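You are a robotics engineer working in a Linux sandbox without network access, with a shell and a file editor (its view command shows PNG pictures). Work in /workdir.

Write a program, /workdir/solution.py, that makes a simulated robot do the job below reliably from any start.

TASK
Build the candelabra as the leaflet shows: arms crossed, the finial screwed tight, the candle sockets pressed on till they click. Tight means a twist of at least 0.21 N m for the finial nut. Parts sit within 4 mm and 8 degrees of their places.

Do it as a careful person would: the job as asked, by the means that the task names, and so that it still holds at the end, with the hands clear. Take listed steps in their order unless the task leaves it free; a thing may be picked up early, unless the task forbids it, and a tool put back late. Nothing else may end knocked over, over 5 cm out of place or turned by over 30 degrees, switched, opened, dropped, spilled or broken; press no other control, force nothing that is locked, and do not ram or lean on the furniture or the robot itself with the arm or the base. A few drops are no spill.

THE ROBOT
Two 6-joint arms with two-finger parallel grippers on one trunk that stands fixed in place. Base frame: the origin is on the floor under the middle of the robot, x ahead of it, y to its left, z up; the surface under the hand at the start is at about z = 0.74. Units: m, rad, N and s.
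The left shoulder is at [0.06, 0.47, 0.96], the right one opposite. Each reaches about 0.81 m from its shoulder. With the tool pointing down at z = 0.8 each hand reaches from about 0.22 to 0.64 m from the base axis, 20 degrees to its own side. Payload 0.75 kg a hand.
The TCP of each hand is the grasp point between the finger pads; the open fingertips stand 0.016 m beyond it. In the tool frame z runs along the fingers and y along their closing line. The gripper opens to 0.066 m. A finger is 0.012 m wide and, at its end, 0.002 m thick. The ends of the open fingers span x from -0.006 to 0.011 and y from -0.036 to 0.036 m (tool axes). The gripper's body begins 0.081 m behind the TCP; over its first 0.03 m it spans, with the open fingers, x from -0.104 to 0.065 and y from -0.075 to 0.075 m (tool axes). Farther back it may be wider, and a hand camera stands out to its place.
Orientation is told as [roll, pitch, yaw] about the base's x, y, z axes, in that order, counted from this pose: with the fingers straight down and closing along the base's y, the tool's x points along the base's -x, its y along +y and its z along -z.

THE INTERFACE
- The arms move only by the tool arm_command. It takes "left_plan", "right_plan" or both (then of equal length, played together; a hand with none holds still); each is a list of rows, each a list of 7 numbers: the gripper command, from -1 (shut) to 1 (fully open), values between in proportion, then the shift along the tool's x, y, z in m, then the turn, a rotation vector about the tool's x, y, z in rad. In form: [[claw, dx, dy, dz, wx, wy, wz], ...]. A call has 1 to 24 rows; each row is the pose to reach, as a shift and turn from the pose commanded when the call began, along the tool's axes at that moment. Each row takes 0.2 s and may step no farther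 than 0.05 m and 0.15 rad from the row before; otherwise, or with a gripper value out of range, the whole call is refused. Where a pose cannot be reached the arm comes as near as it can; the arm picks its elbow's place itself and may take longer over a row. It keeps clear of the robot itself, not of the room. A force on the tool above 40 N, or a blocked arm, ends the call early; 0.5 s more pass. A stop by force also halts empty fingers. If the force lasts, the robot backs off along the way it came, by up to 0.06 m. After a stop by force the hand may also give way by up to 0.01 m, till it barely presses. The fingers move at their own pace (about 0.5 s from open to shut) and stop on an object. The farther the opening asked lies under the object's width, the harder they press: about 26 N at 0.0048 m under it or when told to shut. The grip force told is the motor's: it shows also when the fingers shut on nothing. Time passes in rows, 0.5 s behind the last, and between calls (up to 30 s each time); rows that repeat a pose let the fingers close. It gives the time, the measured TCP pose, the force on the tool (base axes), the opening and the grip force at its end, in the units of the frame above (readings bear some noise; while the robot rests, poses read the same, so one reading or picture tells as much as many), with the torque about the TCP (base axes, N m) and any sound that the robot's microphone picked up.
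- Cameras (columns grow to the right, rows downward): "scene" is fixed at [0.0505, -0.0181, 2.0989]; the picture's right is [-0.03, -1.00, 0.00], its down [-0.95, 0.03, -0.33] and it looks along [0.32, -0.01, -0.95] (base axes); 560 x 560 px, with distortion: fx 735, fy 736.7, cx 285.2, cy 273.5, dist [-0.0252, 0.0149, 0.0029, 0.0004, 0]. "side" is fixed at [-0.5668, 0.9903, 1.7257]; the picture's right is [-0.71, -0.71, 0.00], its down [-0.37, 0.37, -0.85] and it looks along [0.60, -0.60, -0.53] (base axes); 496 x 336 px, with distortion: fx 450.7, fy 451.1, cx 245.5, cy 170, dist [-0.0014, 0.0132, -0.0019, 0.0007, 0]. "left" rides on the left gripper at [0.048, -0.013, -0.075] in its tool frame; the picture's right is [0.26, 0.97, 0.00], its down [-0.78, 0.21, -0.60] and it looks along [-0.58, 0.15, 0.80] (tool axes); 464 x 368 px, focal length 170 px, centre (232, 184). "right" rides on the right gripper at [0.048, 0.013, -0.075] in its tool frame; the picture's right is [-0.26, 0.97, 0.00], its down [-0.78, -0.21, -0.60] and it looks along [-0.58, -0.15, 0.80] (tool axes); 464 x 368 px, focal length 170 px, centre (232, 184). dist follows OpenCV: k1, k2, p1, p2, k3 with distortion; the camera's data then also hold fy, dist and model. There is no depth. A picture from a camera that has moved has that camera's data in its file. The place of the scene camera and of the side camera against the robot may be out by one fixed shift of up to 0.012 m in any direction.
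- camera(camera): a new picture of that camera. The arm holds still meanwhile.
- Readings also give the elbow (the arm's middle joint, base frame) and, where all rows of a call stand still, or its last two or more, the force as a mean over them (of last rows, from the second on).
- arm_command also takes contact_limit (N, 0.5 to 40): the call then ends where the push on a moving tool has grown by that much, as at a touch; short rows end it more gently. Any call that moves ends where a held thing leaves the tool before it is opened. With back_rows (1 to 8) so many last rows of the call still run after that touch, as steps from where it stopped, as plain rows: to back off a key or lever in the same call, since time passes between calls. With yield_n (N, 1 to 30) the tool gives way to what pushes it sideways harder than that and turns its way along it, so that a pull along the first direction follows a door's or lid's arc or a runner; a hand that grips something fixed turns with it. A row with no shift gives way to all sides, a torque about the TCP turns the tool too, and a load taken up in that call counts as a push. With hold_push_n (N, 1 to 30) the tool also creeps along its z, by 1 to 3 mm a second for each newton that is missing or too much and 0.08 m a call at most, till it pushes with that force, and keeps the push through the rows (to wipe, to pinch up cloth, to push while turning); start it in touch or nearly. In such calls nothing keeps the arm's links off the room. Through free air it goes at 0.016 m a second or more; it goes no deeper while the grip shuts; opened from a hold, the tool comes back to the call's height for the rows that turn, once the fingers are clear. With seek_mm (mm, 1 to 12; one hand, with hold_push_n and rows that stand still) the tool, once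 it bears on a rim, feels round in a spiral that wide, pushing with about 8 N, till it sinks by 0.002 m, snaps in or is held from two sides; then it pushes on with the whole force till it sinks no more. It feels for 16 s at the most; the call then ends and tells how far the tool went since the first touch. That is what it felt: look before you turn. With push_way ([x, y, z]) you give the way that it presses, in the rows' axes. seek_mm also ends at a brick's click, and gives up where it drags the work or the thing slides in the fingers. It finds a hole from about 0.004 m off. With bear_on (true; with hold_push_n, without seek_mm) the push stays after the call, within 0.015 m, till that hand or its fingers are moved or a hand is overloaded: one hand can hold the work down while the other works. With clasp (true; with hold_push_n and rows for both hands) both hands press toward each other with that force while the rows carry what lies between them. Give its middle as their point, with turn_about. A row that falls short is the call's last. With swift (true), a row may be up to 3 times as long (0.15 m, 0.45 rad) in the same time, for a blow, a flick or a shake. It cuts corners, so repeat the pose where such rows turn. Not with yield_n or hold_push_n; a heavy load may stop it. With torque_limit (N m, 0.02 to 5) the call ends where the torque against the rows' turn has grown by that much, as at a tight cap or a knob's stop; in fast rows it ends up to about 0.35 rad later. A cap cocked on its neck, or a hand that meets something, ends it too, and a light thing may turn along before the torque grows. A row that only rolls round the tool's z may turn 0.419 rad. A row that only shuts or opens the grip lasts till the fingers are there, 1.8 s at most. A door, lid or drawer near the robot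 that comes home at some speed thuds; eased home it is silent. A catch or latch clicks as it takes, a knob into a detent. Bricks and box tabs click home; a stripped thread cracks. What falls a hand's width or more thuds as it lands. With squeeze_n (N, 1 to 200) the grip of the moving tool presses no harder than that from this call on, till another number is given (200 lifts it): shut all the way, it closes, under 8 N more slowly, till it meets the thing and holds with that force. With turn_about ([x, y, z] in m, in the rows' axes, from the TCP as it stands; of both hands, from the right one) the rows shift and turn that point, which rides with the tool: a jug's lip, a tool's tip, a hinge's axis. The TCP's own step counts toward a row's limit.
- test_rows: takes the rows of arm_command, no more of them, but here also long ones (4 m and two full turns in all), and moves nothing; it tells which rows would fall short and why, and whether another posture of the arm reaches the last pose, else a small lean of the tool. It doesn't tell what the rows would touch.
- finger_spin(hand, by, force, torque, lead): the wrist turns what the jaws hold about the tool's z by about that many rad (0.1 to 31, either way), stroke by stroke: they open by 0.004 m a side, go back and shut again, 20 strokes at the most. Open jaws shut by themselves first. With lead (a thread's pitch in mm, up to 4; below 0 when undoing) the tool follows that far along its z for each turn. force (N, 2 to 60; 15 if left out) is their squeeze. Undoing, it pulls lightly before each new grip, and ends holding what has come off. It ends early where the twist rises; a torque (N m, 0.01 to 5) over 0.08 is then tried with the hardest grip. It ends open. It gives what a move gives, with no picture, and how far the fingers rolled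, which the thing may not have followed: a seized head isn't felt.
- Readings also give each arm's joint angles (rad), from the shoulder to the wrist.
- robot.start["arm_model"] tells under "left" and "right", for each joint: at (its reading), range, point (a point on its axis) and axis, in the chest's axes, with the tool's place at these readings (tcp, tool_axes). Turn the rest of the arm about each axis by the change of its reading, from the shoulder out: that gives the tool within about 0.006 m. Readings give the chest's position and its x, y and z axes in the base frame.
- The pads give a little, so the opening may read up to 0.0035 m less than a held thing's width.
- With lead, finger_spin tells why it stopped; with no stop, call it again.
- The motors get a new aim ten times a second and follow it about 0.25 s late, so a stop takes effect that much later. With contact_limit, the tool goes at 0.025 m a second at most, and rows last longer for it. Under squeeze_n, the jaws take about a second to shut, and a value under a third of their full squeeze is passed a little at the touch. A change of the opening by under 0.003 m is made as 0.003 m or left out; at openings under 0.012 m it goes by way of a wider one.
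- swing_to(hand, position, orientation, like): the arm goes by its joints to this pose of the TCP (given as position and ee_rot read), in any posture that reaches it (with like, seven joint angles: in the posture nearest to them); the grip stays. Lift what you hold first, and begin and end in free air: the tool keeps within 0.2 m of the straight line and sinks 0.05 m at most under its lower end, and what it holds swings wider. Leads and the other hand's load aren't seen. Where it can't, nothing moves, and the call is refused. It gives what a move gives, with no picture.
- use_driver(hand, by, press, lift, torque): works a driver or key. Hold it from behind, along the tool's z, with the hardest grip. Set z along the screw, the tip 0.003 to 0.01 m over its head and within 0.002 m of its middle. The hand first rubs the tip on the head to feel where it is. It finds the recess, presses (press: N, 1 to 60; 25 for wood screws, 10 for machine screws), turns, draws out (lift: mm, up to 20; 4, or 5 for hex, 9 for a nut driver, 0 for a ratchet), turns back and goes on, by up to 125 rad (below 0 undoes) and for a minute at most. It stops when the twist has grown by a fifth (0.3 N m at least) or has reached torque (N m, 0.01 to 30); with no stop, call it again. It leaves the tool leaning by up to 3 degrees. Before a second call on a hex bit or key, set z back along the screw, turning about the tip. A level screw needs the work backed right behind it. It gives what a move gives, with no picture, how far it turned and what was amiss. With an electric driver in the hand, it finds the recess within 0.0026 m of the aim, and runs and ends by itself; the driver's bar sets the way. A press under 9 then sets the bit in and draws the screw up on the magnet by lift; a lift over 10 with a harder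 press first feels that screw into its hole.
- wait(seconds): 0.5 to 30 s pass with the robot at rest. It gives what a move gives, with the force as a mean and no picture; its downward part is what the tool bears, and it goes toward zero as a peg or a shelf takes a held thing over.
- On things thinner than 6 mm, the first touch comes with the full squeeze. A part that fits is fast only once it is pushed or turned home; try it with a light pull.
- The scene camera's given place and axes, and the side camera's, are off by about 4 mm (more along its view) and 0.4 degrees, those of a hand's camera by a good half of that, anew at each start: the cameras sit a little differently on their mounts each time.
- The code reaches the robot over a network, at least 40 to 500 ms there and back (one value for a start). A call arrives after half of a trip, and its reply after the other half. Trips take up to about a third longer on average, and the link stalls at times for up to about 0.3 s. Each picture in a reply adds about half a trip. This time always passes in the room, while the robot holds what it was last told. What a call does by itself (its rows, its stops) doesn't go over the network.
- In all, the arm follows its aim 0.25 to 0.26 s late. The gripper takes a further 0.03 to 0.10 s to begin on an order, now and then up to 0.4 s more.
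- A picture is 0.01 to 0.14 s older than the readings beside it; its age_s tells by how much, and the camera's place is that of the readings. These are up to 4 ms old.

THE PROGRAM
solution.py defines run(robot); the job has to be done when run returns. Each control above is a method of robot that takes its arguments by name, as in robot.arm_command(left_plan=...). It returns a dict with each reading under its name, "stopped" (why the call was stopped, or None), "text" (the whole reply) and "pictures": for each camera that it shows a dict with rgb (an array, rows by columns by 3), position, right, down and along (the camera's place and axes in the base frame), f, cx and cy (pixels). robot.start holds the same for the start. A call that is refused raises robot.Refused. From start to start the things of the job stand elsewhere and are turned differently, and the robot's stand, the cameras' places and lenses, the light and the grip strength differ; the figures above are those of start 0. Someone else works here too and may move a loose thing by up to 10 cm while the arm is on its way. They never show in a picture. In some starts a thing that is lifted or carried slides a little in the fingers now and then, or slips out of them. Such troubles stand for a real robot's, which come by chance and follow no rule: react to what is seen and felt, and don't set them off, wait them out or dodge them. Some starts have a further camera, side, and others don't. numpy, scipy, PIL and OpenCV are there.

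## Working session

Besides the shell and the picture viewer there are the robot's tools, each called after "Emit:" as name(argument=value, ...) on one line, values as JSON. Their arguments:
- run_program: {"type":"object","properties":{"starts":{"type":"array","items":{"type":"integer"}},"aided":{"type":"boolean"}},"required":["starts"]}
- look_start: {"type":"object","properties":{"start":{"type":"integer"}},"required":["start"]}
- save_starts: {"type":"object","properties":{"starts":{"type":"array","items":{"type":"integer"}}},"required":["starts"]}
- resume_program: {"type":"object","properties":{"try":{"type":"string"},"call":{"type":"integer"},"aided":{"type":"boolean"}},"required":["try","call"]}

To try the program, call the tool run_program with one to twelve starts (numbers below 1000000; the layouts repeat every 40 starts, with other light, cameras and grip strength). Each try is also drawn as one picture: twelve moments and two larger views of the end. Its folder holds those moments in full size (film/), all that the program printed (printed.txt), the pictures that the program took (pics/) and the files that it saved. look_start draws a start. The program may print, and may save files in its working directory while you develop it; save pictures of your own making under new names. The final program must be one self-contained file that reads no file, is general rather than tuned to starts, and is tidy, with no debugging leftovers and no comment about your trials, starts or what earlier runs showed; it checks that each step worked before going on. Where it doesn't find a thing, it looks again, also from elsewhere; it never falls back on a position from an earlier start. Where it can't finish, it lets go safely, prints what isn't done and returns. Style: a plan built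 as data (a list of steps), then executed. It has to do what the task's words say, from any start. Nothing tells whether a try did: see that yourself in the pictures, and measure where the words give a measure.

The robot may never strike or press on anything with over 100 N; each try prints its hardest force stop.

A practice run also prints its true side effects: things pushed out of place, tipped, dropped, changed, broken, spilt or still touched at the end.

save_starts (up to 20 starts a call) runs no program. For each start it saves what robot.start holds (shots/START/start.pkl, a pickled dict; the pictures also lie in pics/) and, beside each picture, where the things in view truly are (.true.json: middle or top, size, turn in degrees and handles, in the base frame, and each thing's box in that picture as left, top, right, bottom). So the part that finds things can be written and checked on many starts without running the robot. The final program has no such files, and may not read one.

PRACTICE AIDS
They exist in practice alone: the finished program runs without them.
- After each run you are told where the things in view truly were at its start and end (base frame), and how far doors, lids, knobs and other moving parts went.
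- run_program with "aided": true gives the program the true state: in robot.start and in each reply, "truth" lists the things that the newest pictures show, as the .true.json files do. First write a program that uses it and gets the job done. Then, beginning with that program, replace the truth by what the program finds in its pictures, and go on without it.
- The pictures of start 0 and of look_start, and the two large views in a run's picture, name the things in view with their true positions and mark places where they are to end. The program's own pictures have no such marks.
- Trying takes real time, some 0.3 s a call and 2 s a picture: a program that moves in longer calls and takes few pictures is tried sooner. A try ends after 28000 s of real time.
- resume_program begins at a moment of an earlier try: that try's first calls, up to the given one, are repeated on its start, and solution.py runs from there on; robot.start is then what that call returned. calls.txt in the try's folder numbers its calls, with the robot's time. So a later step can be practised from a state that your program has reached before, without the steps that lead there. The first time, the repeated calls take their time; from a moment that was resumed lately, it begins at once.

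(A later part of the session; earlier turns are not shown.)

```bash
cd /workdir; wc -l src/*.py; cat src/f_job.py
```

```text
    70 src/a_base.py
   561 src/b_vision.py
   312 src/c_arm.py
   503 src/d_bench.py
   267 src/e_hands.py
   421 src/f_job.py
    75 src/g_run.py
  2209 total


# ---------------------------------------------------------------- the steps of the job

STACKED = {'purple bead': 0.028, 'pink bead': 0.028, 'spacer': 0.013, 'arm': 0.014}
ROD_SIDE, PITCH = 0.0078, 0.00088
STROKE = 2.7  # how far the wrist rolls to either side
TIGHT = 0.38  # the wrist's reading for a tight finial; it includes the wrist's own friction

# The height above a pin's flange at which a part comes to rest, that at which it has to find its way in, and how far
# it must sink from there to count as in.
CROWN = {'ring': (0, PIN_TOP - FLANGE, 0.004), 'socket': (0.0055, PIN_TOP - FLANGE, 0.004),
         'candle': (0.0205, 0.004 + CUP, 0.005)}

# Where to tap, one after the other, along and across the hand's heading (in steps of the search).
TAPS = np.array([(0, 0), (1, 0), (-1, 0), (0, 0.8), (0, -0.8), (2, 0), (-2, 0), (1.1, 0.9), (-1.1, -0.9), (1.1, -0.9),
                 (-1.1, 0.9), (3, 0), (-3, 0), (0, 1.7), (0, -1.7), (2.2, 1), (-2.2, -1), (2.2, -1), (-2.2, 1)])


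def lane(start, end):
    """Cylinders over the way that the foot slides."""
    return np.array([(x, y, 0.07, TABLE, TABLE + 0.02) for x, y, _ in np.linspace(start, end, 12)])


def swept(part, start, end):
    """Whether the foot would come too near a part as it slides from start to end."""
    return room_for(part, lane(start, end)) < min(0.011, room_for(part, lane(start, start)) - 0.001)


def crown_over(place):
    """The cylinder that the candelabra's arms and drip rings will fill."""
    return np.array([(*place[:2], 0.122, TABLE, TABLE + 0.2)])


def overreach(bench, place):
    """How far the foot at this place is beyond each hand's reach; the finial's hand has to stand upright over it."""
    finial = next(iter(bench.lying('finial')), bench.foot)
    return [apart(place, arm.shoulder) - reach
            for arm, reach in zip(sorted(bench.arms, key=lambda arm: apart(arm.shoulder, finial.p)), (0.553, 0.59))]


def choose_station(bench):
    """A place for the foot that both hands reach well and that few parts must be cleared from."""
    def cost(place):
        total = sum(40 * max(beyond + 0.03, 0) + 600 * max(beyond + 0.009, 0) for beyond in overreach(bench, place))
        total += 600 * max(0.068 - bench.lookup(bench.ground, place), 0) + 30 * max(0.31 - place[0], 0)
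        for part in bench.loose:
            weight = {'rack': 50, 'candle': 50, 'arm': 2}.get(part.kind, 1)
            total += weight * (swept(part, bench.foot.p, place) or
                               part.kind in CROWN and room_for(part, crown_over(place)) < 0.013)
        return total + 3 * apart(place, bench.foot.p)

    return min(np.array(list(itertools.product(np.arange(0.29, 0.41, 0.01), np.arange(-0.04, 0.041, 0.01), [TABLE]))),
               key=cost)


def clear(bench, hindered):
    """Set aside the parts for which `hindered` holds, the easiest first, as far as there is a way to."""
    stay = bench.lying('rack') + bench.lying('candle')
    for _ in range(14):
        parts = [part for part in bench.loose if part not in stay and hindered(part)]
        if not parts:
            return
        part = min(parts, key=lambda part: bench.plan(part, [], 0, bench.columns(part)).cost)
        if not carry(bench, set_aside(bench, part)):
            stay.append(part)
    raise Failed('the place round the foot does not get clear')


def cramped(bench, part, place, columns):
    """Whether a part near this place would be hard to pick up between these cylinders and the candles."""
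    columns = np.vstack([columns, cylinders(*bench.lying('rack'), *bench.lying('candle'))])
    return apart(part.p, place) < 0.25 and bench.plan(part, [], 0, columns).cost > 2.5


def clear_lane(bench):
    """Choose the foot's station, and move away whatever lies in its way there."""
    station = choose_station(bench)
    bench.reserved = np.vstack([crown_over(station), lane(bench.foot.p, station)])
    foot = cylinders(*(part.moved(station) for part in bench.built))
    clear(bench, lambda part: swept(part, bench.foot.p, station) or cramped(bench, part, station, foot))
    return station


def clear_round(bench):
    """Move away the parts that could not be picked up from under the candelabra's arms."""
    bench.reserved = crown_over(bench.foot.p)
    bars = [Part('arm', bench.foot.at(0, 0.105), rz(bench.foot.yaw + angle)) for angle in (0, np.pi / 2)]
    bare, crossed = cylinders(*bench.built), grounded(cylinders(*bench.built, *bars))
    before = {'spacer': bare, 'pink bead': bare, 'purple bead': crossed, 'arm': crossed}
    clear(bench, lambda part: cramped(bench, part, bench.foot.p, before.get(part.kind, bench.reserved)))


def rod_pose(foot, held, heading):
    return tool_pose(foot.moved(foot.p, rz(heading)), held)


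def stand_off(arm, p, R):
    """The tool place above this one, and as far back as the arm allows, from which the camera has the foot in view."""
    places = [p + 0.125 * UP - back * np.cross(R[:, 1], UP) for back in (0.125, 0.08, 0.04, 0)]
    return next((place for place in places if arm.joints(place, R, 0.03) is not None), places[-1])


def pinch_rod(arm, foot, held, heading):
    """Close the fingers on the rod from this heading; gives the direction and the width that they measure."""
    arm.grip(0.034)
    arm.line(*rod_pose(foot, held, heading), 0.015)
    arm.settle(*rod_pose(foot, held, heading), 0.002)
    close_on(arm, foot)
    return bearing(arm.R[:, 1]), arm.width


def rod_yaw(*pinches):
    """The yaw of the square rod that these pinches imply."""
    directions, widths = np.transpose(pinches)
    yaws = np.radians(np.arange(90))
    angles = directions - yaws[:, None]
    misfit = ROD_SIDE * (abs(np.cos(angles)) + abs(np.sin(angles))) - widths
    return yaws[np.argmin(misfit.var(axis=1) + 0.3 * misfit.mean(axis=1) ** 2)]


def drag(arm, goal, R):
    """Pull something heavy along: the command runs ahead by as much as the joints gave way on the first half."""
    path = arm.straight(goal, R, 0.008)
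    half = max(len(path) // 2, min(len(path), 5))
    arm.follow(path[:half])
    lag = arm.q - arm.aim
    if apart(arm.p, goal) > 0.012:
        arm.send(list(np.linspace(arm.aim, path[-1] - lag, len(path) - half + 5)[1:]))
    arm.send(list(np.linspace(arm.aim, arm.q - arm.lag.mean(axis=0), 3)[1:]))


def slide_foot(bench):
    """Slide the foot by its rod to the station, and turn it on the way so that the arms will point to the corners."""
    station = clear_lane(bench)
    (foot, rod), options = bench.built, []
    for arm, (_, held), heading in itertools.product(bench.arms, holds(foot), HEADINGS):
        def cost(place, twist):
            pose = rod_pose(foot.moved(place), held, heading + twist)
            return bench.best_pose(arm, [pose], 0.04, bench.columns(*bench.built), 0.12)[0]

        if cost(foot.p, 0) < np.inf:
            for step in (-0.45, 0.45):
                twists = [twist for twist in np.arange(-0.8, 0.81, 0.2)
                          if max(cost(station, twist), cost(station, twist + step)) < 4]
                total = max(cost(foot.p, 0), cost(foot.p, step), cost((foot.p + station) / 2, 0),
                            cost(station, 0), cost(station, step)) - 0.1 * len(twists)
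                options.append((total, arm, held, heading, step, twists))
    total, arm, held, heading, step, twists = min(options, key=lambda option: option[0], default=[np.inf] * 6)
    if total == np.inf:
        raise Failed('no hand can slide the foot')
    p, R = rod_pose(foot, held, heading + step)
    arm.opening = 0.05
    bench.travel(arm, arm.joints(stand_off(arm, p, R), R, 0.1))
    locate(bench, arm, arm.look())
    p, R = rod_pose(foot, held, heading + step)
    arm.line(p + (stand_off(arm, p, R) - p) / 3, R)
    yaw = rod_yaw(pinch_rod(arm, foot, held, heading + step), pinch_rod(arm, foot, held, heading))
    most = 5 * apart(foot.p, station)
    heading += np.clip(min(twists + [0], key=lambda twist: abs(wrap(yaw + twist - np.pi / 4, np.pi / 2))), -most, most)
    drag(arm, *rod_pose(foot.moved(station), held, heading))
    foot.p = rod.p = np.r_[(arm.p + arm.R @ held.p)[:2], TABLE]
    foot.R = rod.R = rz(rod_yaw((bearing(arm.R[:, 1]), arm.width), pinch_rod(arm, foot, held, heading + step)))
    arm.grip(0.04)
    arm.line(stand_off(arm, arm.p, arm.R))
    locate(bench, arm, arm.look())
    if apart(foot.p, station) > 0.025 or max(overreach(bench, foot.p)) > 0:
        raise Failed('the foot did not come to its station')


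def locate(bench, arm, view, near=()):
    """Correct the candelabra's place by a hand's picture: as a whole, then the parts `near` by themselves."""
    hiding = [arm.holding()] if arm.held else []
    for freedom in (bench.freedom(0.007), bench.freedom(0.002), shifts(0.001, 0.001, 0.0015)):
        support = fit(bench.built, [view], freedom, hiding)
    if support < 0.42:
        raise Failed('the candelabra is not where it was')
    hiding += [part for part in bench.others(*near) if part.kind != 'arm']
    if near and fit(near, [view], shifts(0.002, 0.002), hiding) < 0.42:
        raise Failed(f'the {near[0].kind} is not to be seen')


def pile(bench, base):
    """The pin at this base, if there is one, and what sits on it."""
    return [part for part in bench.built if apart(part.p, base.p) < 0.02 and base is not bench.foot]


def offer(bench, arm, yaw, place, depth, step):
    """Bring the held part over its place, and tap about there until it sinks in by `depth`."""
    def mouth():
        return place.base.at(0, place.mouth)

    def pose():
        return tool_pose(arm.held.moved(mouth(), rz(yaw)), arm.held)

    bench.due = arm.held.kind, yaw, place
    p, R = pose()
    ahead = np.cross(R[:, 1], UP)
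    forward = R[2, 2] < -0.95 and arm.joints(p + 0.04 * UP + 0.02 * ahead, R) is not None
    lookout = p + 0.04 * UP + 0.02 * ahead * forward
    bench.travel(arm, arm.joints(lookout, R, 0.2))
    for taps in (TAPS[:3], TAPS[:7], TAPS):
        view = arm.look()
        gauge(arm, view)
        locate(bench, arm, view, pile(bench, place.base))
        p, R = pose()
        for along, across in taps * step:
            arm.poise(p + along * ahead + across * R[:, 1], R, arm.held.p, 0.009, 0.0004)
            if arm.sink(arm.held.p, mouth()[2] - depth - 0.003) < mouth()[2] - depth:
                return
            arm.follow([arm.lowered(arm.q, arm.held.p, mouth()[2] + 0.014)])
        arm.line(lookout, R)
    raise Failed(f'the {arm.held.kind} does not go on')


def lower_to(arm, z):
    """Lower the held part along what guides it; gives the height that it came to."""
    arm.line(arm.p + (z - arm.holding().p[2]) * UP, step=0.008)
    return arm.holding().p[2]


def check(bench, arm, part, near=()):
    """Make sure from above that a part of the candelabra sits where it belongs."""
    view = arm.look()
    locate(bench, arm, view, near)
    for bar in bench.placed('arm') if not near else ():
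        fit([bar], [view], [turning(UP, 0.06)], bench.others(bar))
    seen = part.moved(part.p)
    support = fit([seen], [view], shifts(0.001, 0.001, 0.001), bench.others(part))
    if support < 0.4 or view.tint(seen) < 0.3 or np.linalg.norm(seen.p - part.p) > 0.0035:
        raise Failed(f'the {part.kind} does not sit in its place')


def inspect(bench, arm, yaw=0.0):
    """Count the part that was due as built, if it passes the check."""
    kind, _, place = bench.due
    bench.built.append(Part(kind, place.base.at(0, place.rest), rz(yaw)))
    try:
        check(bench, arm, bench.built[-1], pile(bench, place.base))
    except Failed:
        bench.built.pop()
        raise
    bench.due = None


def on_rod(bench):
    """The next place on the rod."""
    return Place(bench.foot, COLLAR + sum(STACKED.get(part.kind, 0) for part in bench.built), ROD_TOP)


def stack_top(bench):
    return bench.foot.at(0, on_rod(bench).rest)


def thread(bench, kind):
    """Put a bead or the spacer on the rod, as far down as the hand has room."""
    def release():
        return bench.foot.at(0, max(on_rod(bench).rest, ROD_TOP - 0.08))

    arm, goal = take(bench, kind, likenesses(Part(kind, release() + 0.01 * UP)), ROD_TOP + TABLE + 0.03 - release()[2])
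    offer(bench, arm, goal.yaw, on_rod(bench), 0.005, 0.003)
    lower_to(arm, release()[2] + 0.001)
    let_go(arm, ROD_TOP + TABLE + 0.025 - arm.p[2])
    inspect(bench, arm)


def thread_arm(bench):
    """Put an arm on the square of the rod; the second goes across the first."""
    first = bench.placed('arm')
    yaws = first[0].yaw + np.array([-0.5, 0.5]) * np.pi if first else bench.foot.yaw + np.arange(4) * np.pi / 2
    seat = stack_top(bench) + 0.01 * UP
    arm, goal = take(bench, 'arm', [Part('arm', seat, rz(yaw)) for yaw in yaws], ROD_TOP + TABLE + 0.04 - seat[2])
    offer(bench, arm, goal.yaw, on_rod(bench), 0.005, 0.002)
    through = bench.foot.p[2] + SQUARE_TOP - 0.007
    arm.sink(arm.held.p, through - 0.002)
    start = arm.aim

    def swing_to(angle):
        twist = arm.inverse(arm.p, rz(angle) @ arm.R) - arm.inverse(arm.p, arm.R)
        arm.send(list(np.linspace(arm.aim, start + twist, 6)[1:]))

    for swing in (0.07, 0, -0.07, -0.14, 0, 0.14, 0.22, 0.3, 0, -0.22, -0.3, -0.4, -0.5, -0.6, -0.7, -0.8, 0, 0.4, 0.5,
                  0.6, 0.7, 0.8):
        if arm.holding().p[2] < through:
            break
        swing_to(swing)
        if abs(arm.twist) > 0.19:
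            swing_to(swing + 0.11 * np.sign(arm.twist))
            break
    else:
        raise Failed('the arm does not go on the square')
    lower_to(arm, stack_top(bench)[2])
    inspect(bench, arm, let_go(arm, ROD_TOP + TABLE + 0.04 - arm.p[2]).yaw)


def roll(arm, angle, pace, **options):
    arm.send(list(np.linspace(arm.aim, arm.aim + ROLL_JOINT * angle, int(abs(angle) / pace) + 2)[1:]), **options)


def bear(arm, angle):
    """Lean on what is held, or ease off, by turning the shoulder's command."""
    arm.send(list(np.linspace(arm.aim, arm.aim + SHOULDER_JOINT * angle, int(abs(angle) / 0.008) + 2)[1:]))


def start_finial(bench):
    """Set the finial on the rod's tip and give it a first turn; a light pull tells whether the thread has caught."""
    arm, goal = take(bench, 'finial', likenesses(Part('finial', bench.foot.at(0, ROD_TOP))), 0.03)
    yaw = goal.yaw + arm.inverse(*tool_pose(goal, arm.held))[5] + 2.3
    for _ in range(4):
        offer(bench, arm, yaw, on_rod(bench), 0.0015, 0.0015)
        roll(arm, STROKE - arm.aim[5], 0.24)
        height = arm.p[2]
        bear(arm, -0.05)
        if arm.p[2] < height + 0.003:
            bear(arm, 0.025)
            arm.held = bench.due = None
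            bench.built.append(Part('finial', bench.foot.at(0, ROD_TOP - 0.005)))
            return arm.grip(0.046)
        arm.line(arm.p + 0.03 * UP)
    raise Failed('the finial does not catch the thread')


def grip_finial(bench, arm, angle):
    """Take the finial on the rod, with the wrist's axis on the rod's and at this angle, and lean on it."""
    finial, = bench.placed('finial')
    arm.grip(0.046)
    roll(arm, angle - arm.aim[5], 0.39)
    locate(bench, arm, arm.look())
    p, R = finial.at(0, 0.03), attitude(bearing(arm.R[:, 1]) - np.pi / 2)
    arm.poise(p, R, np.zeros(3), 0.004, 0.0005)
    arm.sink(np.zeros(3), p[2])
    close_on(arm, finial)
    bear(arm, 0.02)


def screw_finial(bench):
    """Run the finial down, stroke by stroke, and tighten it by the flats. Leaning on it keeps the foot still."""
    finial, = bench.placed('finial')
    arm = min(bench.arms, key=lambda arm: (arm.aim is arm.rest, apart(arm.shoulder, finial.p)))
    if arm.aim is arm.rest:
        arm.opening = 0.046
        bench.travel(arm, arm.joints(finial.at(0, 0.065), attitude(bearing(finial.p - arm.shoulder)), 0.1))
    for _ in range(12):
        grip_finial(bench, arm, -STROKE)
        roll(arm, 2 * STROKE, 0.24, torque_limit=0.12)
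        finial.p[2] = max(finial.p[2] - PITCH * (arm.q[5] + STROKE) / (2 * np.pi), stack_top(bench)[2])
        seated = arm.reply['stopped']
        arm.send([arm.q - arm.lag.mean(axis=0)])
        if seated and finial.p[2] < stack_top(bench)[2] + 2 * PITCH:
            break
    else:
        raise Failed('the finial does not run down')
    arm.grip(0.046)
    arm.line(arm.p + 0.035 * UP)
    arm.reset(arm.aim)
    grip_finial(bench, arm, -1.0)
    widths = [arm.width]
    for _ in range(2):
        bear(arm, -0.02)
        grip_finial(bench, arm, -1.0 + len(widths) * np.pi / 12)
        widths.append(arm.width)
    if np.argmin(widths) < 2:
        bear(arm, -0.02)
        grip_finial(bench, arm, -1.0 + np.argmin(widths) * np.pi / 12)
    twists = [0]
    while np.mean(twists[-2:]) < TIGHT:
        if len(twists) > 25:
            raise Failed('the finial does not get tight')
        roll(arm, 0.04, 0.02)
        twists.append(arm.twist)
    print(f'The finial is tightened to {np.mean(twists[-2:]):.2f} N m.')
    arm.send([arm.q - arm.lag.mean(axis=0)])
    arm.grip(0.046)
    arm.line(arm.p + LOOK * UP)
    finial.p = stack_top(bench)
    check(bench, arm, finial)
    bench.built += [Part('pin', part.at(x, FLANGE)) for part in bench.placed('arm') for x in (-PIN, PIN)]


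def crown(bench, kind):
    """Put a ring, socket or candle on the next pin that lacks one, beginning far from the candles' rack."""
    rest, mouth, depth = CROWN[kind]
    pin = max((pin for pin in bench.placed('pin') if all(part.kind != kind for part in pile(bench, pin))),
              key=lambda pin: apart(pin.p, bench.arms[1].shoulder))
    arm, goal = take(bench, kind, likenesses(Part(kind, pin.at(0, rest + 0.004))), mouth - rest + 0.035)
    for _ in range(3):
        offer(bench, arm, goal.yaw, Place(pin, rest, mouth), depth, 0.0015)
        if lower_to(arm, pin.p[2] + rest) < pin.p[2] + rest + 0.0045:
            break
        lower_to(arm, pin.p[2] + mouth + 0.02)
    else:
        raise Failed(f'the {kind} sticks on the way down')
    let_go(arm, LOOK)
    inspect(bench, arm)


def press_socket(bench):
    """Press the last socket straight down, with both fingertips on its rim, until it clicks."""
    socket, opening = bench.placed('socket')[-1], 0.022
    ways = [(np.array([0.007 if lean else 0.002, 0, 0.016]), attitude(heading, lean))
            for lean in (0, 0.1, 0.2, 0.3, 0.4) for heading in HEADINGS]
    poses = [(socket.at(0, CUP) - R @ tip, R) for tip, R in ways]
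    arm, index = bench.best_hand(poses, opening, bench.columns(socket), 0.035)
    if index is None:
        raise Failed('no hand can press the socket')
    (tip, R), arm.opening = ways[index], opening
    bench.travel(arm, arm.joints(poses[index][0] + 0.035 * UP, R))
    check(bench, arm, socket, pile(bench, socket))
    arm.poise(socket.at(0, CUP) - R @ tip, R, tip, 0.009, 0.0006)
    arm.sink(tip, socket.p[2] + CUP)
    start, lead = arm.aim, arm.compliance(tip)
    for force in np.arange(4, 37, 3):
        arm.send([start + force * lead] * 2)
        clicked = arm.heard('snap', 'click')
        if clicked or arm.push > 26:
            break
    arm.send([start])
    arm.line(arm.p + LOOK * UP, R, 0.012)
    if not clicked:
        raise Failed('the socket does not click')
    socket.p[2] -= 0.0015
```

```bash
cd /workdir; cat src/g_run.py; cat mk.py
```

```text
PLAN = [
    ('find the parts', Bench.survey),
    ('bring the foot within reach of both hands', slide_foot),
    ('clear the table round the foot', clear_round),
    ('thread the first purple bead', thread, 'purple bead'),
    ('thread the spacer', thread, 'spacer'),
    ('thread the pink bead', thread, 'pink bead'),
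    ('thread the first arm', thread_arm),
    ('thread the second purple bead', thread, 'purple bead'),
    ('thread the second arm across the first', thread_arm),
    ('start the finial on its thread', start_finial),
    ('screw the finial tight', screw_finial),
    *[(f'put on drip ring {n}', crown, 'ring') for n in (1, 2, 3, 4)],
    *[step for n in (1, 2, 3, 4) for step in ((f'put on socket {n}', crown, 'socket'),
                                              (f'press socket {n} until it clicks', press_socket))],
    *[(f'put in candle {n}', crown, 'candle') for n in (1, 2, 3, 4)],
    ('take the hands away', Bench.park),
]


def withdraw(bench, arm):
    """Draw a hand back from whatever it was doing, and put down what it still holds."""
    arm.read(bench.robot.wait(seconds=0.5))
    if arm.held:
        arm.grip(0)
    if arm.width < EMPTY or not arm.held:
        arm.held = None
        arm.grip(min(arm.width + 0.011, WIDEST))
    top = max([TABLE + 0.03] + [top for x, y, _, _, top in bench.columns() if apart((x, y), arm.p) < 0.1])
    with contextlib.suppress(Failed):
        arm.line(arm.p + np.clip(top + 0.045 - arm.p[2], 0.01, 0.15) * UP, step=0.015)
    arm.reset(arm.aim)
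    if arm.held:
        put_back(bench, arm)


def clear_hands(bench):
    for arm in bench.arms:
        if arm.aim is not arm.rest:
            withdraw(bench, arm)
    bench.park()


def recover(bench):
    """Clear the hands and look at the table afresh; tells whether the step has turned out to be done."""
    clear_hands(bench)
    return bench.built and bench.scan()


def attempt(bench, text, action, *arguments):
    """Do one step, again if need be; tells whether it was done."""
    for arm in bench.arms:
        arm.balks = []
    for tries in range(6):
        try:
            if not (tries and recover(bench)):
                action(bench, *arguments)
            return True
        except (Failed, bench.robot.Refused) as trouble:
            print(f'Could not {text}: {trouble}.')
            for arm in bench.arms:
                arm.balks.append(arm.q)
    return False


def run(robot):
    bench, left = Bench(robot), list(PLAN)
    while left and attempt(bench, *left[0]):
        left.pop(0)
    if left:
        with contextlib.suppress(Failed, robot.Refused):
            clear_hands(bench)
    print('Not done: ' + '; '.join(step[0] for step in left) + '.' if left else 'The candelabra is built.')
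#!/usr/bin/env python
# mk.py final | mk.py dev [stop=N] [from=runs/NNN_startS:step] [extra=dev/x.py]
import sys,glob,pickle,zlib,base64
src=''.join(open(f).read() for f in sorted(glob.glob('/workdir/src/[a-z]_*.py')))
o=dict(a.split('=') for a in sys.argv[2:])
if sys.argv[1]=='dev':
    res,first='',0
    if 'from' in o:
        d,first=o['from'].split(':');first=int(first);S=pickle.load(open(d+'/log.pkl','rb'))['states'][first]
        res=base64.b64encode(zlib.compress(pickle.dumps(S))).decode();print('resume at call',S['n'],len(res))
    if 'extra' in o: src+='\n'+open(o['extra']).read()
    src+='\nSTOP=%s\nFIRST=%d\nRESUME=%r\n'%(o.get('stop',0),first,res)+open('/workdir/dev/wrap.py').read()
open('/workdir/solution.py','w').write(src);compile(src,'s','exec')
```

```bash
cd /workdir; cat src/a_base.py src/c_arm.py
```

```text
"""Build the candelabra of the leaflet with two arms.

The parts are found in the scene camera's picture and then serve as landmarks to calibrate both arms and
their cameras. The job itself is the list PLAN, which is worked off step by step; every step is checked.
"""
import collections
import contextlib
import functools
import itertools

import cv2
import numpy as np
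from scipy.optimize import least_squares, linear_sum_assignment
from scipy.spatial.transform import Rotation

TABLE = 0.74
UP = np.array([0.0, 0.0, 1.0])
DOWNWARD = np.diag([-1.0, 1.0, -1.0])


class Failed(Exception):
    """A step did not work; it may be tried again."""


# ---------------------------------------------------------------- geometry

def turn(vector):
    return cv2.Rodrigues(np.asarray(vector, float))[0]


def turn_of(matrix):
    return Rotation.from_matrix(matrix).as_rotvec()


def rz(angle):
    c, s = np.cos(angle), np.sin(angle)
    return np.array([[c, -s, 0], [s, c, 0], [0, 0, 1]])


def ry(angle):
    c, s = np.cos(angle), np.sin(angle)
    return np.array([[c, 0, s], [0, 1, 0], [-s, 0, c]])


def wrap(angle, period=2 * np.pi):
    return (angle + period / 2) % period - period / 2


def level(angle):
    """The horizontal unit vector at this angle."""
    return np.array([np.cos(angle), np.sin(angle), 0.0])


def bearing(vector):
    return np.arctan2(vector[1], vector[0])


def apart(a, b):
    """The horizontal distance between two points."""
    return np.hypot(a[0] - b[0], a[1] - b[1])


def attitude(heading, lean=0.0):
    """Tool axes: fingers down, then leaned forward along the heading; they close across it."""
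    return rz(heading) @ ry(-lean) @ DOWNWARD


def ramp(value, low, high):
    return np.clip((value - low) / (high - low), 0, 1)



# ---------------------------------------------------------------- the arms

UPPER_ARM, FOREARM, HAND, BEND = 0.30585, 0.3, 0.19975, 0.196
LOWEST = np.array([-2.6, -1.7, 0.5, -2.9, 0.27, -2.98])
HIGHEST = np.array([2.6, 1.205, 2.95, 2.9, 2.13, 2.98])
STIFFNESS = np.array([250, 300, 250, 70, 70, 15])
WIDEST = 0.066
EMPTY = 0.004  # fingers that shut farther than this hold nothing
TOUCH = 4.0  # the upward force that tells a touch from the joints' friction
SHOULDER_JOINT, ROLL_JOINT = np.eye(6)[1], np.eye(6)[5]
SWING, DYING = np.array([0.008, 0, 0.016, 0.012, 0.012, 0.008]), (1, -0.75, 0.58, -0.42, 0.3, -0.15, 0)

# Sections of a finger (z, x from, x to, thickness) and the boxes of the gripper's body (x, y, z ranges).
FINGER = np.array([(-0.078, -0.028, 0.028, 0.027), (-0.05, -0.028, 0.028, 0.027), (-0.01, -0.0135, 0.016, 0.012),
                   (0.016, -0.004, 0.008, 0.002)])
BODY = np.array([((-0.025, 0.025), (-0.077, 0.077), (-0.102, -0.078)), ((0.025, 0.065), (-0.028, 0.028), (-0.102, -0.081)),
                 ((-0.12, -0.04), (-0.026, 0.026), (-0.14, -0.093)), ((-0.04, 0.04), (-0.04, 0.04), (-0.22, -0.102))])


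def finger_points(width, side, heights):
    points = []
    for z in heights:
        front, back, thickness = (np.interp(z, FINGER[:, 0], FINGER[:, k]) for k in (1, 2, 3))
        points += [(x, side * (width / 2 + y), z) for x in np.linspace(front, back, 4) for y in (0, thickness)]
    return np.array(points)


@functools.cache
def hand_points(width):
    """Points on the surface of the gripper, in its own axes."""
    points = [finger_points(width, side, (0.016, 0.008, 0, -0.01, -0.022, -0.036, -0.05, -0.064)) for side in (-1, 1)]
    for box in BODY:
        grid = np.array(list(itertools.product(*(np.linspace(a, b, int((b - a) / 0.022) + 2) for a, b in box))))
        points.append(grid[np.isclose(grid[:, :, None], box).any(axis=(1, 2))])
    return np.vstack(points)


class Arm:
    """One arm. `q` holds its joint angles as read, `aim` those last commanded, `p` and `R` its true tool pose."""
    SPREAD = np.array([0.02, 0.01, 0.01] + [0.05] * 3 + [0.003] * 3 + [0.004] * 3)

    def __init__(self, robot, name):
        self.robot, self.name = robot, name
        self.side = 1 if name == 'left' else -1
        self.shoulder = np.array([0.06, 0.47 * self.side, 0.96])
        self.error = np.zeros(12)  # of the six joints, then of the camera's place and axes
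        self.lag = np.array([[-3, 4, 1, -4, -3, -3], [3, 29, 20, 4, 3, 3]]) / 1000  # while rising, while falling
        self.opening, self.held = WIDEST, None
        self.balks = []  # postures in which the present step has failed
        self.read(robot.start)
        self.aim = self.q - self.lag.mean(axis=0)
        lens = View(robot.start['pictures'][name])
        self.mount = self.R.T @ (lens.c - self.p), self.R.T @ lens.R
        self.rest = self.inverse(np.array([0.04, 0.73 * self.side, 1.05]), attitude(1.6 * self.side))

    def chain(self, q):
        """Elbow, tool place and tool axes at these joint angles."""
        elbow = self.shoulder + UPPER_ARM * (rz(q[0]) @ ry(q[1] + BEND))[:, 2]
        forearm = rz(q[0]) @ ry(q[1] + q[2])
        R = forearm @ rz(q[3]) @ ry(q[4]) @ rz(q[5])
        return elbow, elbow + FOREARM * forearm[:, 2] + HAND * R[:, 2], R

    def inverse(self, p, R):
        wrist = p - HAND * R[:, 2] - self.shoulder
        cosine = (wrist @ wrist - UPPER_ARM ** 2 - FOREARM ** 2) / (2 * UPPER_ARM * FOREARM)
        fold = np.arccos(np.clip(cosine, -1, 1))
        pitch = np.arctan2(np.hypot(*wrist[:2]), wrist[2]) - np.arctan2(FOREARM * np.sin(fold),
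                                                                        UPPER_ARM + FOREARM * np.cos(fold))
        M = (rz(bearing(wrist)) @ ry(pitch + fold)).T @ R
        return np.array([bearing(wrist), pitch - BEND, fold + BEND, bearing(M[:, 2]),
                         np.arccos(np.clip(M[2, 2], -1, 1)), np.arctan2(M[2, 1], -M[2, 0])])

    def pose(self, q):
        return self.chain(q + self.error[:6])[1:]

    def joints(self, p, R, slack=0.0):
        """The joint angles for a tool pose, or None if it is out of reach."""
        q = self.inverse(p, R) - self.error[:6]
        return q if np.all(q > LOWEST - slack) and np.all(q < HIGHEST + slack) else None

    def camera(self, q):
        p, R = self.pose(q)
        return p + R @ (self.mount[0] + self.error[6:9]), R @ turn(self.error[9:]) @ self.mount[1]

    def read(self, reply):
        self.reply, self.width = reply, reply[self.name + '_gripper_width']
        self.push, self.twist = reply[self.name + '_ft_force'][2], reply[self.name + '_wrist_torque'][2]
        axes = Rotation.from_euler('xyz', reply[self.name + '_ee_rot']).as_matrix() @ DOWNWARD
        self.q = self.inverse(np.array(reply[self.name + '_position']), axes)
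        self.p, self.R = self.pose(self.q)

    def heard(self, *sounds):
        return any(sound in line for line in self.reply['text'].splitlines() if 'heard' in line for sound in sounds)

    def look(self):
        view = View(self.robot.camera(camera=self.name)['pictures'][self.name])
        view.eye, view.q = self, self.q
        view.c, view.R = self.camera(self.q)
        view.hide_fingers([self.p + finger_points(self.width, side, (0.016, -0.06)) @ self.R.T for side in (-1, 1)])
        return view

    def rows_between(self, a, b):
        if np.allclose(a[:5], b[:5]):
            return int(abs(b[5] - a[5]) / 0.4) + 1
        poses = [self.chain(q) for q in np.linspace(a, b, 7)]
        return int(6 * max(max(np.linalg.norm(end - p) / 0.046, np.linalg.norm(turn_of(R.T @ axes)) / 0.14)
                           for (_, p, R), (_, end, axes) in zip(poses, poses[1:]))) + 1

    def send(self, aims, **options):
        """Command these joint angles one after the other."""
        steps = []
        for a, b in zip([self.aim, *aims], aims):
            count = self.rows_between(a, b)
            steps += [a + (b - a) * (k + 1) / count for k in range(count)]
        claw = float(np.clip(2 * self.opening / WIDEST - 1, -1, 1))
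        for first in range(0, len(steps), 24):
            _, p0, R0 = self.chain(self.aim)
            rows = [[claw, *(R0.T @ (p - p0)).round(7).tolist(), *turn_of(R0.T @ R).round(7).tolist()]
                    for _, p, R in map(self.chain, steps[first:first + 24])]
            self.read(self.robot.arm_command(**{self.name + '_plan': rows}, **options))
            self.aim = steps[first + len(rows) - 1]
            short = 'out of reach' in self.reply['text'] and 'squeeze_n' not in options
            if short or self.reply['stopped']:
                self.aim = self.q - self.lag.mean(axis=0)
                if 'torque_limit' in options:
                    return
                raise Failed(self.reply['stopped'] or f'the {self.name} arm fell short of its goal')

    def follow(self, path):
        """Pass through these joint angles; each command leads by the lag that friction gives the joint."""
        aims, lag = [], self.q - self.aim
        for before, q in zip([self.q, *path], path):
            lag = np.where(q - before > 3e-4, self.lag[0], np.where(q - before < -3e-4, self.lag[1], lag))
            aims.append(q - lag)
        self.send(aims)

    def straight(self, p, R, step=0.03):
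        """The joint angles along the straight line to a tool pose; it ends with a short step."""
        shift, twist = p - self.p, turn_of(self.R.T @ R)
        count = int(max(np.linalg.norm(shift) / step, np.linalg.norm(twist) / (3.5 * step))) + 1
        path = [self.joints(self.p + shift * t, self.R @ turn(twist * t), 0.06)
                for t in np.r_[1:count, count - 0.3, count] / count]
        if any(q is None for q in path) or np.abs(np.diff([self.q, *path], axis=0)).max() > 1:
            raise Failed(f'the {self.name} arm cannot go straight there')
        return path

    def line(self, p, R=None, step=0.03):
        self.follow(self.straight(p, self.R if R is None else R, step))

    def settle(self, p, R, tolerance=0.001):
        """Take up what friction has left of the way to a tool pose."""
        goal = self.straight(p, R)[-1]
        for _ in range(3):
            if np.linalg.norm(self.p - p) < tolerance or self.push > TOUCH:
                break
            left, lag = goal - self.q, self.q - self.aim
            lag = np.where(left > 0, np.minimum(self.lag[0], lag), np.maximum(self.lag[1], lag))
            self.send([np.where(abs(left) > np.array([1, 1.5, 2, 3, 3, 6]) / 1000, goal - lag, self.aim)])

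    def holding(self, q=None):
        """The part in the hand, where it is at these joint angles."""
        p, R = self.pose(self.q if q is None else q)
        return self.held.moved(p + R @ self.held.p, R @ self.held.R)

    def relative(self, part):
        """The part in the tool's frame."""
        return part.moved(self.R.T @ (part.p - self.p), self.R.T @ part.R)

    def lowered(self, q, offset, z):
        """These joint angles with the shoulder turned so that the tool's point `offset` is at the height z."""
        for _ in range(3):
            p, R = self.pose(q)
            point = p + R @ offset
            q = q + SHOULDER_JOINT * (point[2] - z) / ((point - self.shoulder) @ level(q[0]))
        return q

    def poise(self, p, R, offset, height, tolerance):
        """Come to rest `height` above a tool pose, so that the shoulder alone will bring the tool's point `offset`
        down on its place. Dying swings leave each joint in the middle of its friction; the wrist does the rest."""
        goal, target = self.joints(p, R, 0.1), p + R @ offset
        if goal is None:
            raise Failed(f'the {self.name} arm does not reach the place')
        self.follow([self.lowered(goal, offset, target[2] + height + 0.004)])
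        middle = self.lag.mean(axis=0)
        aim = self.lowered(goal, offset, target[2] + height) - np.r_[0, self.lag[0, 1], middle[2:]]
        self.send([aim + SWING * size for size in DYING])

        def landing(q):
            place, axes = self.pose(self.lowered(q, offset, target[2]))
            return (place + axes @ offset)[:2]

        for tries in range(8):
            miss = target[:2] - landing(self.q)
            if np.linalg.norm(miss) < tolerance * (1 + 0.1 * tries):
                break
            slope = np.array([landing(self.q + 0.001 * joint) - landing(self.q) for joint in np.eye(6)[3:5]]).T / 0.001
            middle[3:5] += (self.q - self.aim - middle)[3:5] / (tries + 2)
            aim[3:5] = self.q[3:5] + np.linalg.solve(slope.T @ slope + 0.0004 * np.eye(2), slope.T @ miss) - middle[3:5]
            self.send([aim + SWING * [0, 0, 0, 1, 1, 0] * size for size in DYING])

    def sink(self, offset, z):
        """Lower the tool's point `offset` to the height z by the shoulder alone; gives the height it came to."""
        left = self.lowered(self.q, offset, z)[1] - self.lag[0, 1] - self.aim[1]
        count = int(abs(left) / 0.006) + 1
        self.send([self.aim + SHOULDER_JOINT * left * (k + 1) / count for k in range(count)])
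        return (self.p + self.R @ offset)[2]

    def compliance(self, offset):
        """How far each joint's command has to lead for a newton of downward push at the tool's point `offset`."""
        heights = np.array([(p + R @ offset)[2] for p, R in map(self.pose, [self.q, *(self.q + 0.001 * np.eye(6))])])
        return (heights[0] - heights[1:]) / 0.001 / STIFFNESS

    def grip(self, opening, squeeze=200):
        self.opening = opening
        self.send([self.aim], squeeze_n=squeeze)

    def reset(self, q):
        """Go to these joint angles by the robot's own means, so that the commanded pose is known exactly."""
        _, p, R = self.chain(q)
        angles = Rotation.from_matrix(R @ DOWNWARD).as_euler('xyz')
        like = np.insert(q * [-self.side, 1, 1, -self.side, 1, -self.side], 2, 0)
        self.read(self.robot.swing_to(hand=self.name, position=p.tolist(), orientation=angles.tolist(),
                                      like=like.tolist()))
        self.aim = q


class Overhead:
    """The scene camera."""
    SPREAD = np.array([0.01] * 3 + [0.008] * 3)

    def __init__(self, robot):
        self.robot, self.error = robot, np.zeros(6)
        self.given = View(robot.start['pictures']['scene'])

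    def camera(self, _):
        return self.given.c + self.error[:3], turn(self.error[3:]) @ self.given.R

    def look(self):
        view = View(self.robot.camera(camera='scene')['pictures']['scene'])
        view.eye, view.q = self, None
        view.c, view.R = self.camera(None)
        return view


# ---------------------------------------------------------------- calibration

def in_sight(part, view):
    """Whether the view shows the part near enough, from above and clear of the fingers."""
    ray = part.at(0, 0.015) - view.c
    distance = np.linalg.norm(ray)
    return (distance / view.f < 0.0024 and -ray[2] > 0.55 * distance
            and view.sample(view.free, view.project(part.outline(view)[0])[None]).mean() > 0.8)


def align(view, parts):
    """Turn an uncalibrated view until the parts lie on what it shows."""
    colours = cv2.GaussianBlur(view.colours() * view.free[..., None], (0, 0), 1.2)
    turns = Rotation.from_rotvec(list(itertools.product(np.arange(-0.14, 0.141, 0.0175), repeat=3))).as_matrix()
    merit = 0
    for part in parts:
        if np.linalg.norm(part.p - view.c) < 0.45 and part.upright:
            score = 1
            for tone, points in part.zones(16):
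                local = (points - view.c) @ view.R @ turns
                pixels = local[..., :2] / np.maximum(local[..., 2:], 0.01) * view.f + view.middle
                score = score * view.sample(colours[..., tone], pixels).mean(axis=1)
            merit = merit + score
    view.R = view.R @ turns[np.argmax(merit)]


def sightings(view, parts, reach):
    """(view, part, height, pixel) for each part that the view shows well: where its middle lies in the picture."""
    found = []
    for part in parts:
        if part.kind != 'rack' and part.upright and in_sight(part, view):
            twin = part.moved(part.p)
            if fit([twin], [view], sliding(twin, reach / 1.8 * np.linalg.norm(part.p - view.c) / view.f)) > 0.5:
                height = twin.outline(view)[0][:, 2].mean() - twin.p[2]
                found.append((view, part, height, view.project(twin.at(0, height))))
    return found


def calibrate(eyes, views, sights):
    """Adjust the errors of arms and cameras, and the parts' places, until all sightings agree."""
    parts = list({id(part): part for _, part, _, _ in sights}.values())
    places = np.array([part.p for part in parts])
    index = np.array([parts.index(part) for _, part, _, _ in sights])
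    rows = np.array([views.index(view) for view, _, _, _ in sights])
    lifted = places[index] + np.outer([height for _, _, height, _ in sights], UP)
    pixels = np.array([(pixel - view.middle) / view.f for view, _, _, pixel in sights])
    focal = np.array([[view.f] for view, _, _, _ in sights])
    cuts = np.cumsum([len(eye.error) for eye in eyes])

    def misfit(x):
        *errors, shifts = np.split(x, cuts)
        for eye, error in zip(eyes, errors):
            eye.error = error * eye.SPREAD
        for view in views:
            view.c, view.R = view.eye.camera(view.q)
        shifts = np.c_[shifts.reshape(-1, 2), np.zeros(len(parts))] * 0.02
        for part, place in zip(parts, places + shifts):
            part.p = place
        local = np.einsum('ni,nij->nj', lifted + shifts[index] - np.array([view.c for view in views])[rows],
                          np.array([view.R for view in views])[rows])
        return np.r_[((local[:, :2] / local[:, 2:] - pixels) * focal / 0.45).ravel(), x]

    x = np.r_[np.concatenate([eye.error / eye.SPREAD for eye in eyes]), np.zeros(2 * len(parts))]
    for scale in (6.0, 2.0):
        x = least_squares(misfit, x, loss='cauchy', f_scale=scale, max_nfev=15).x
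    return np.linalg.norm(misfit(x)[:2 * len(sights)].reshape(-1, 2), axis=1) * 0.45
```

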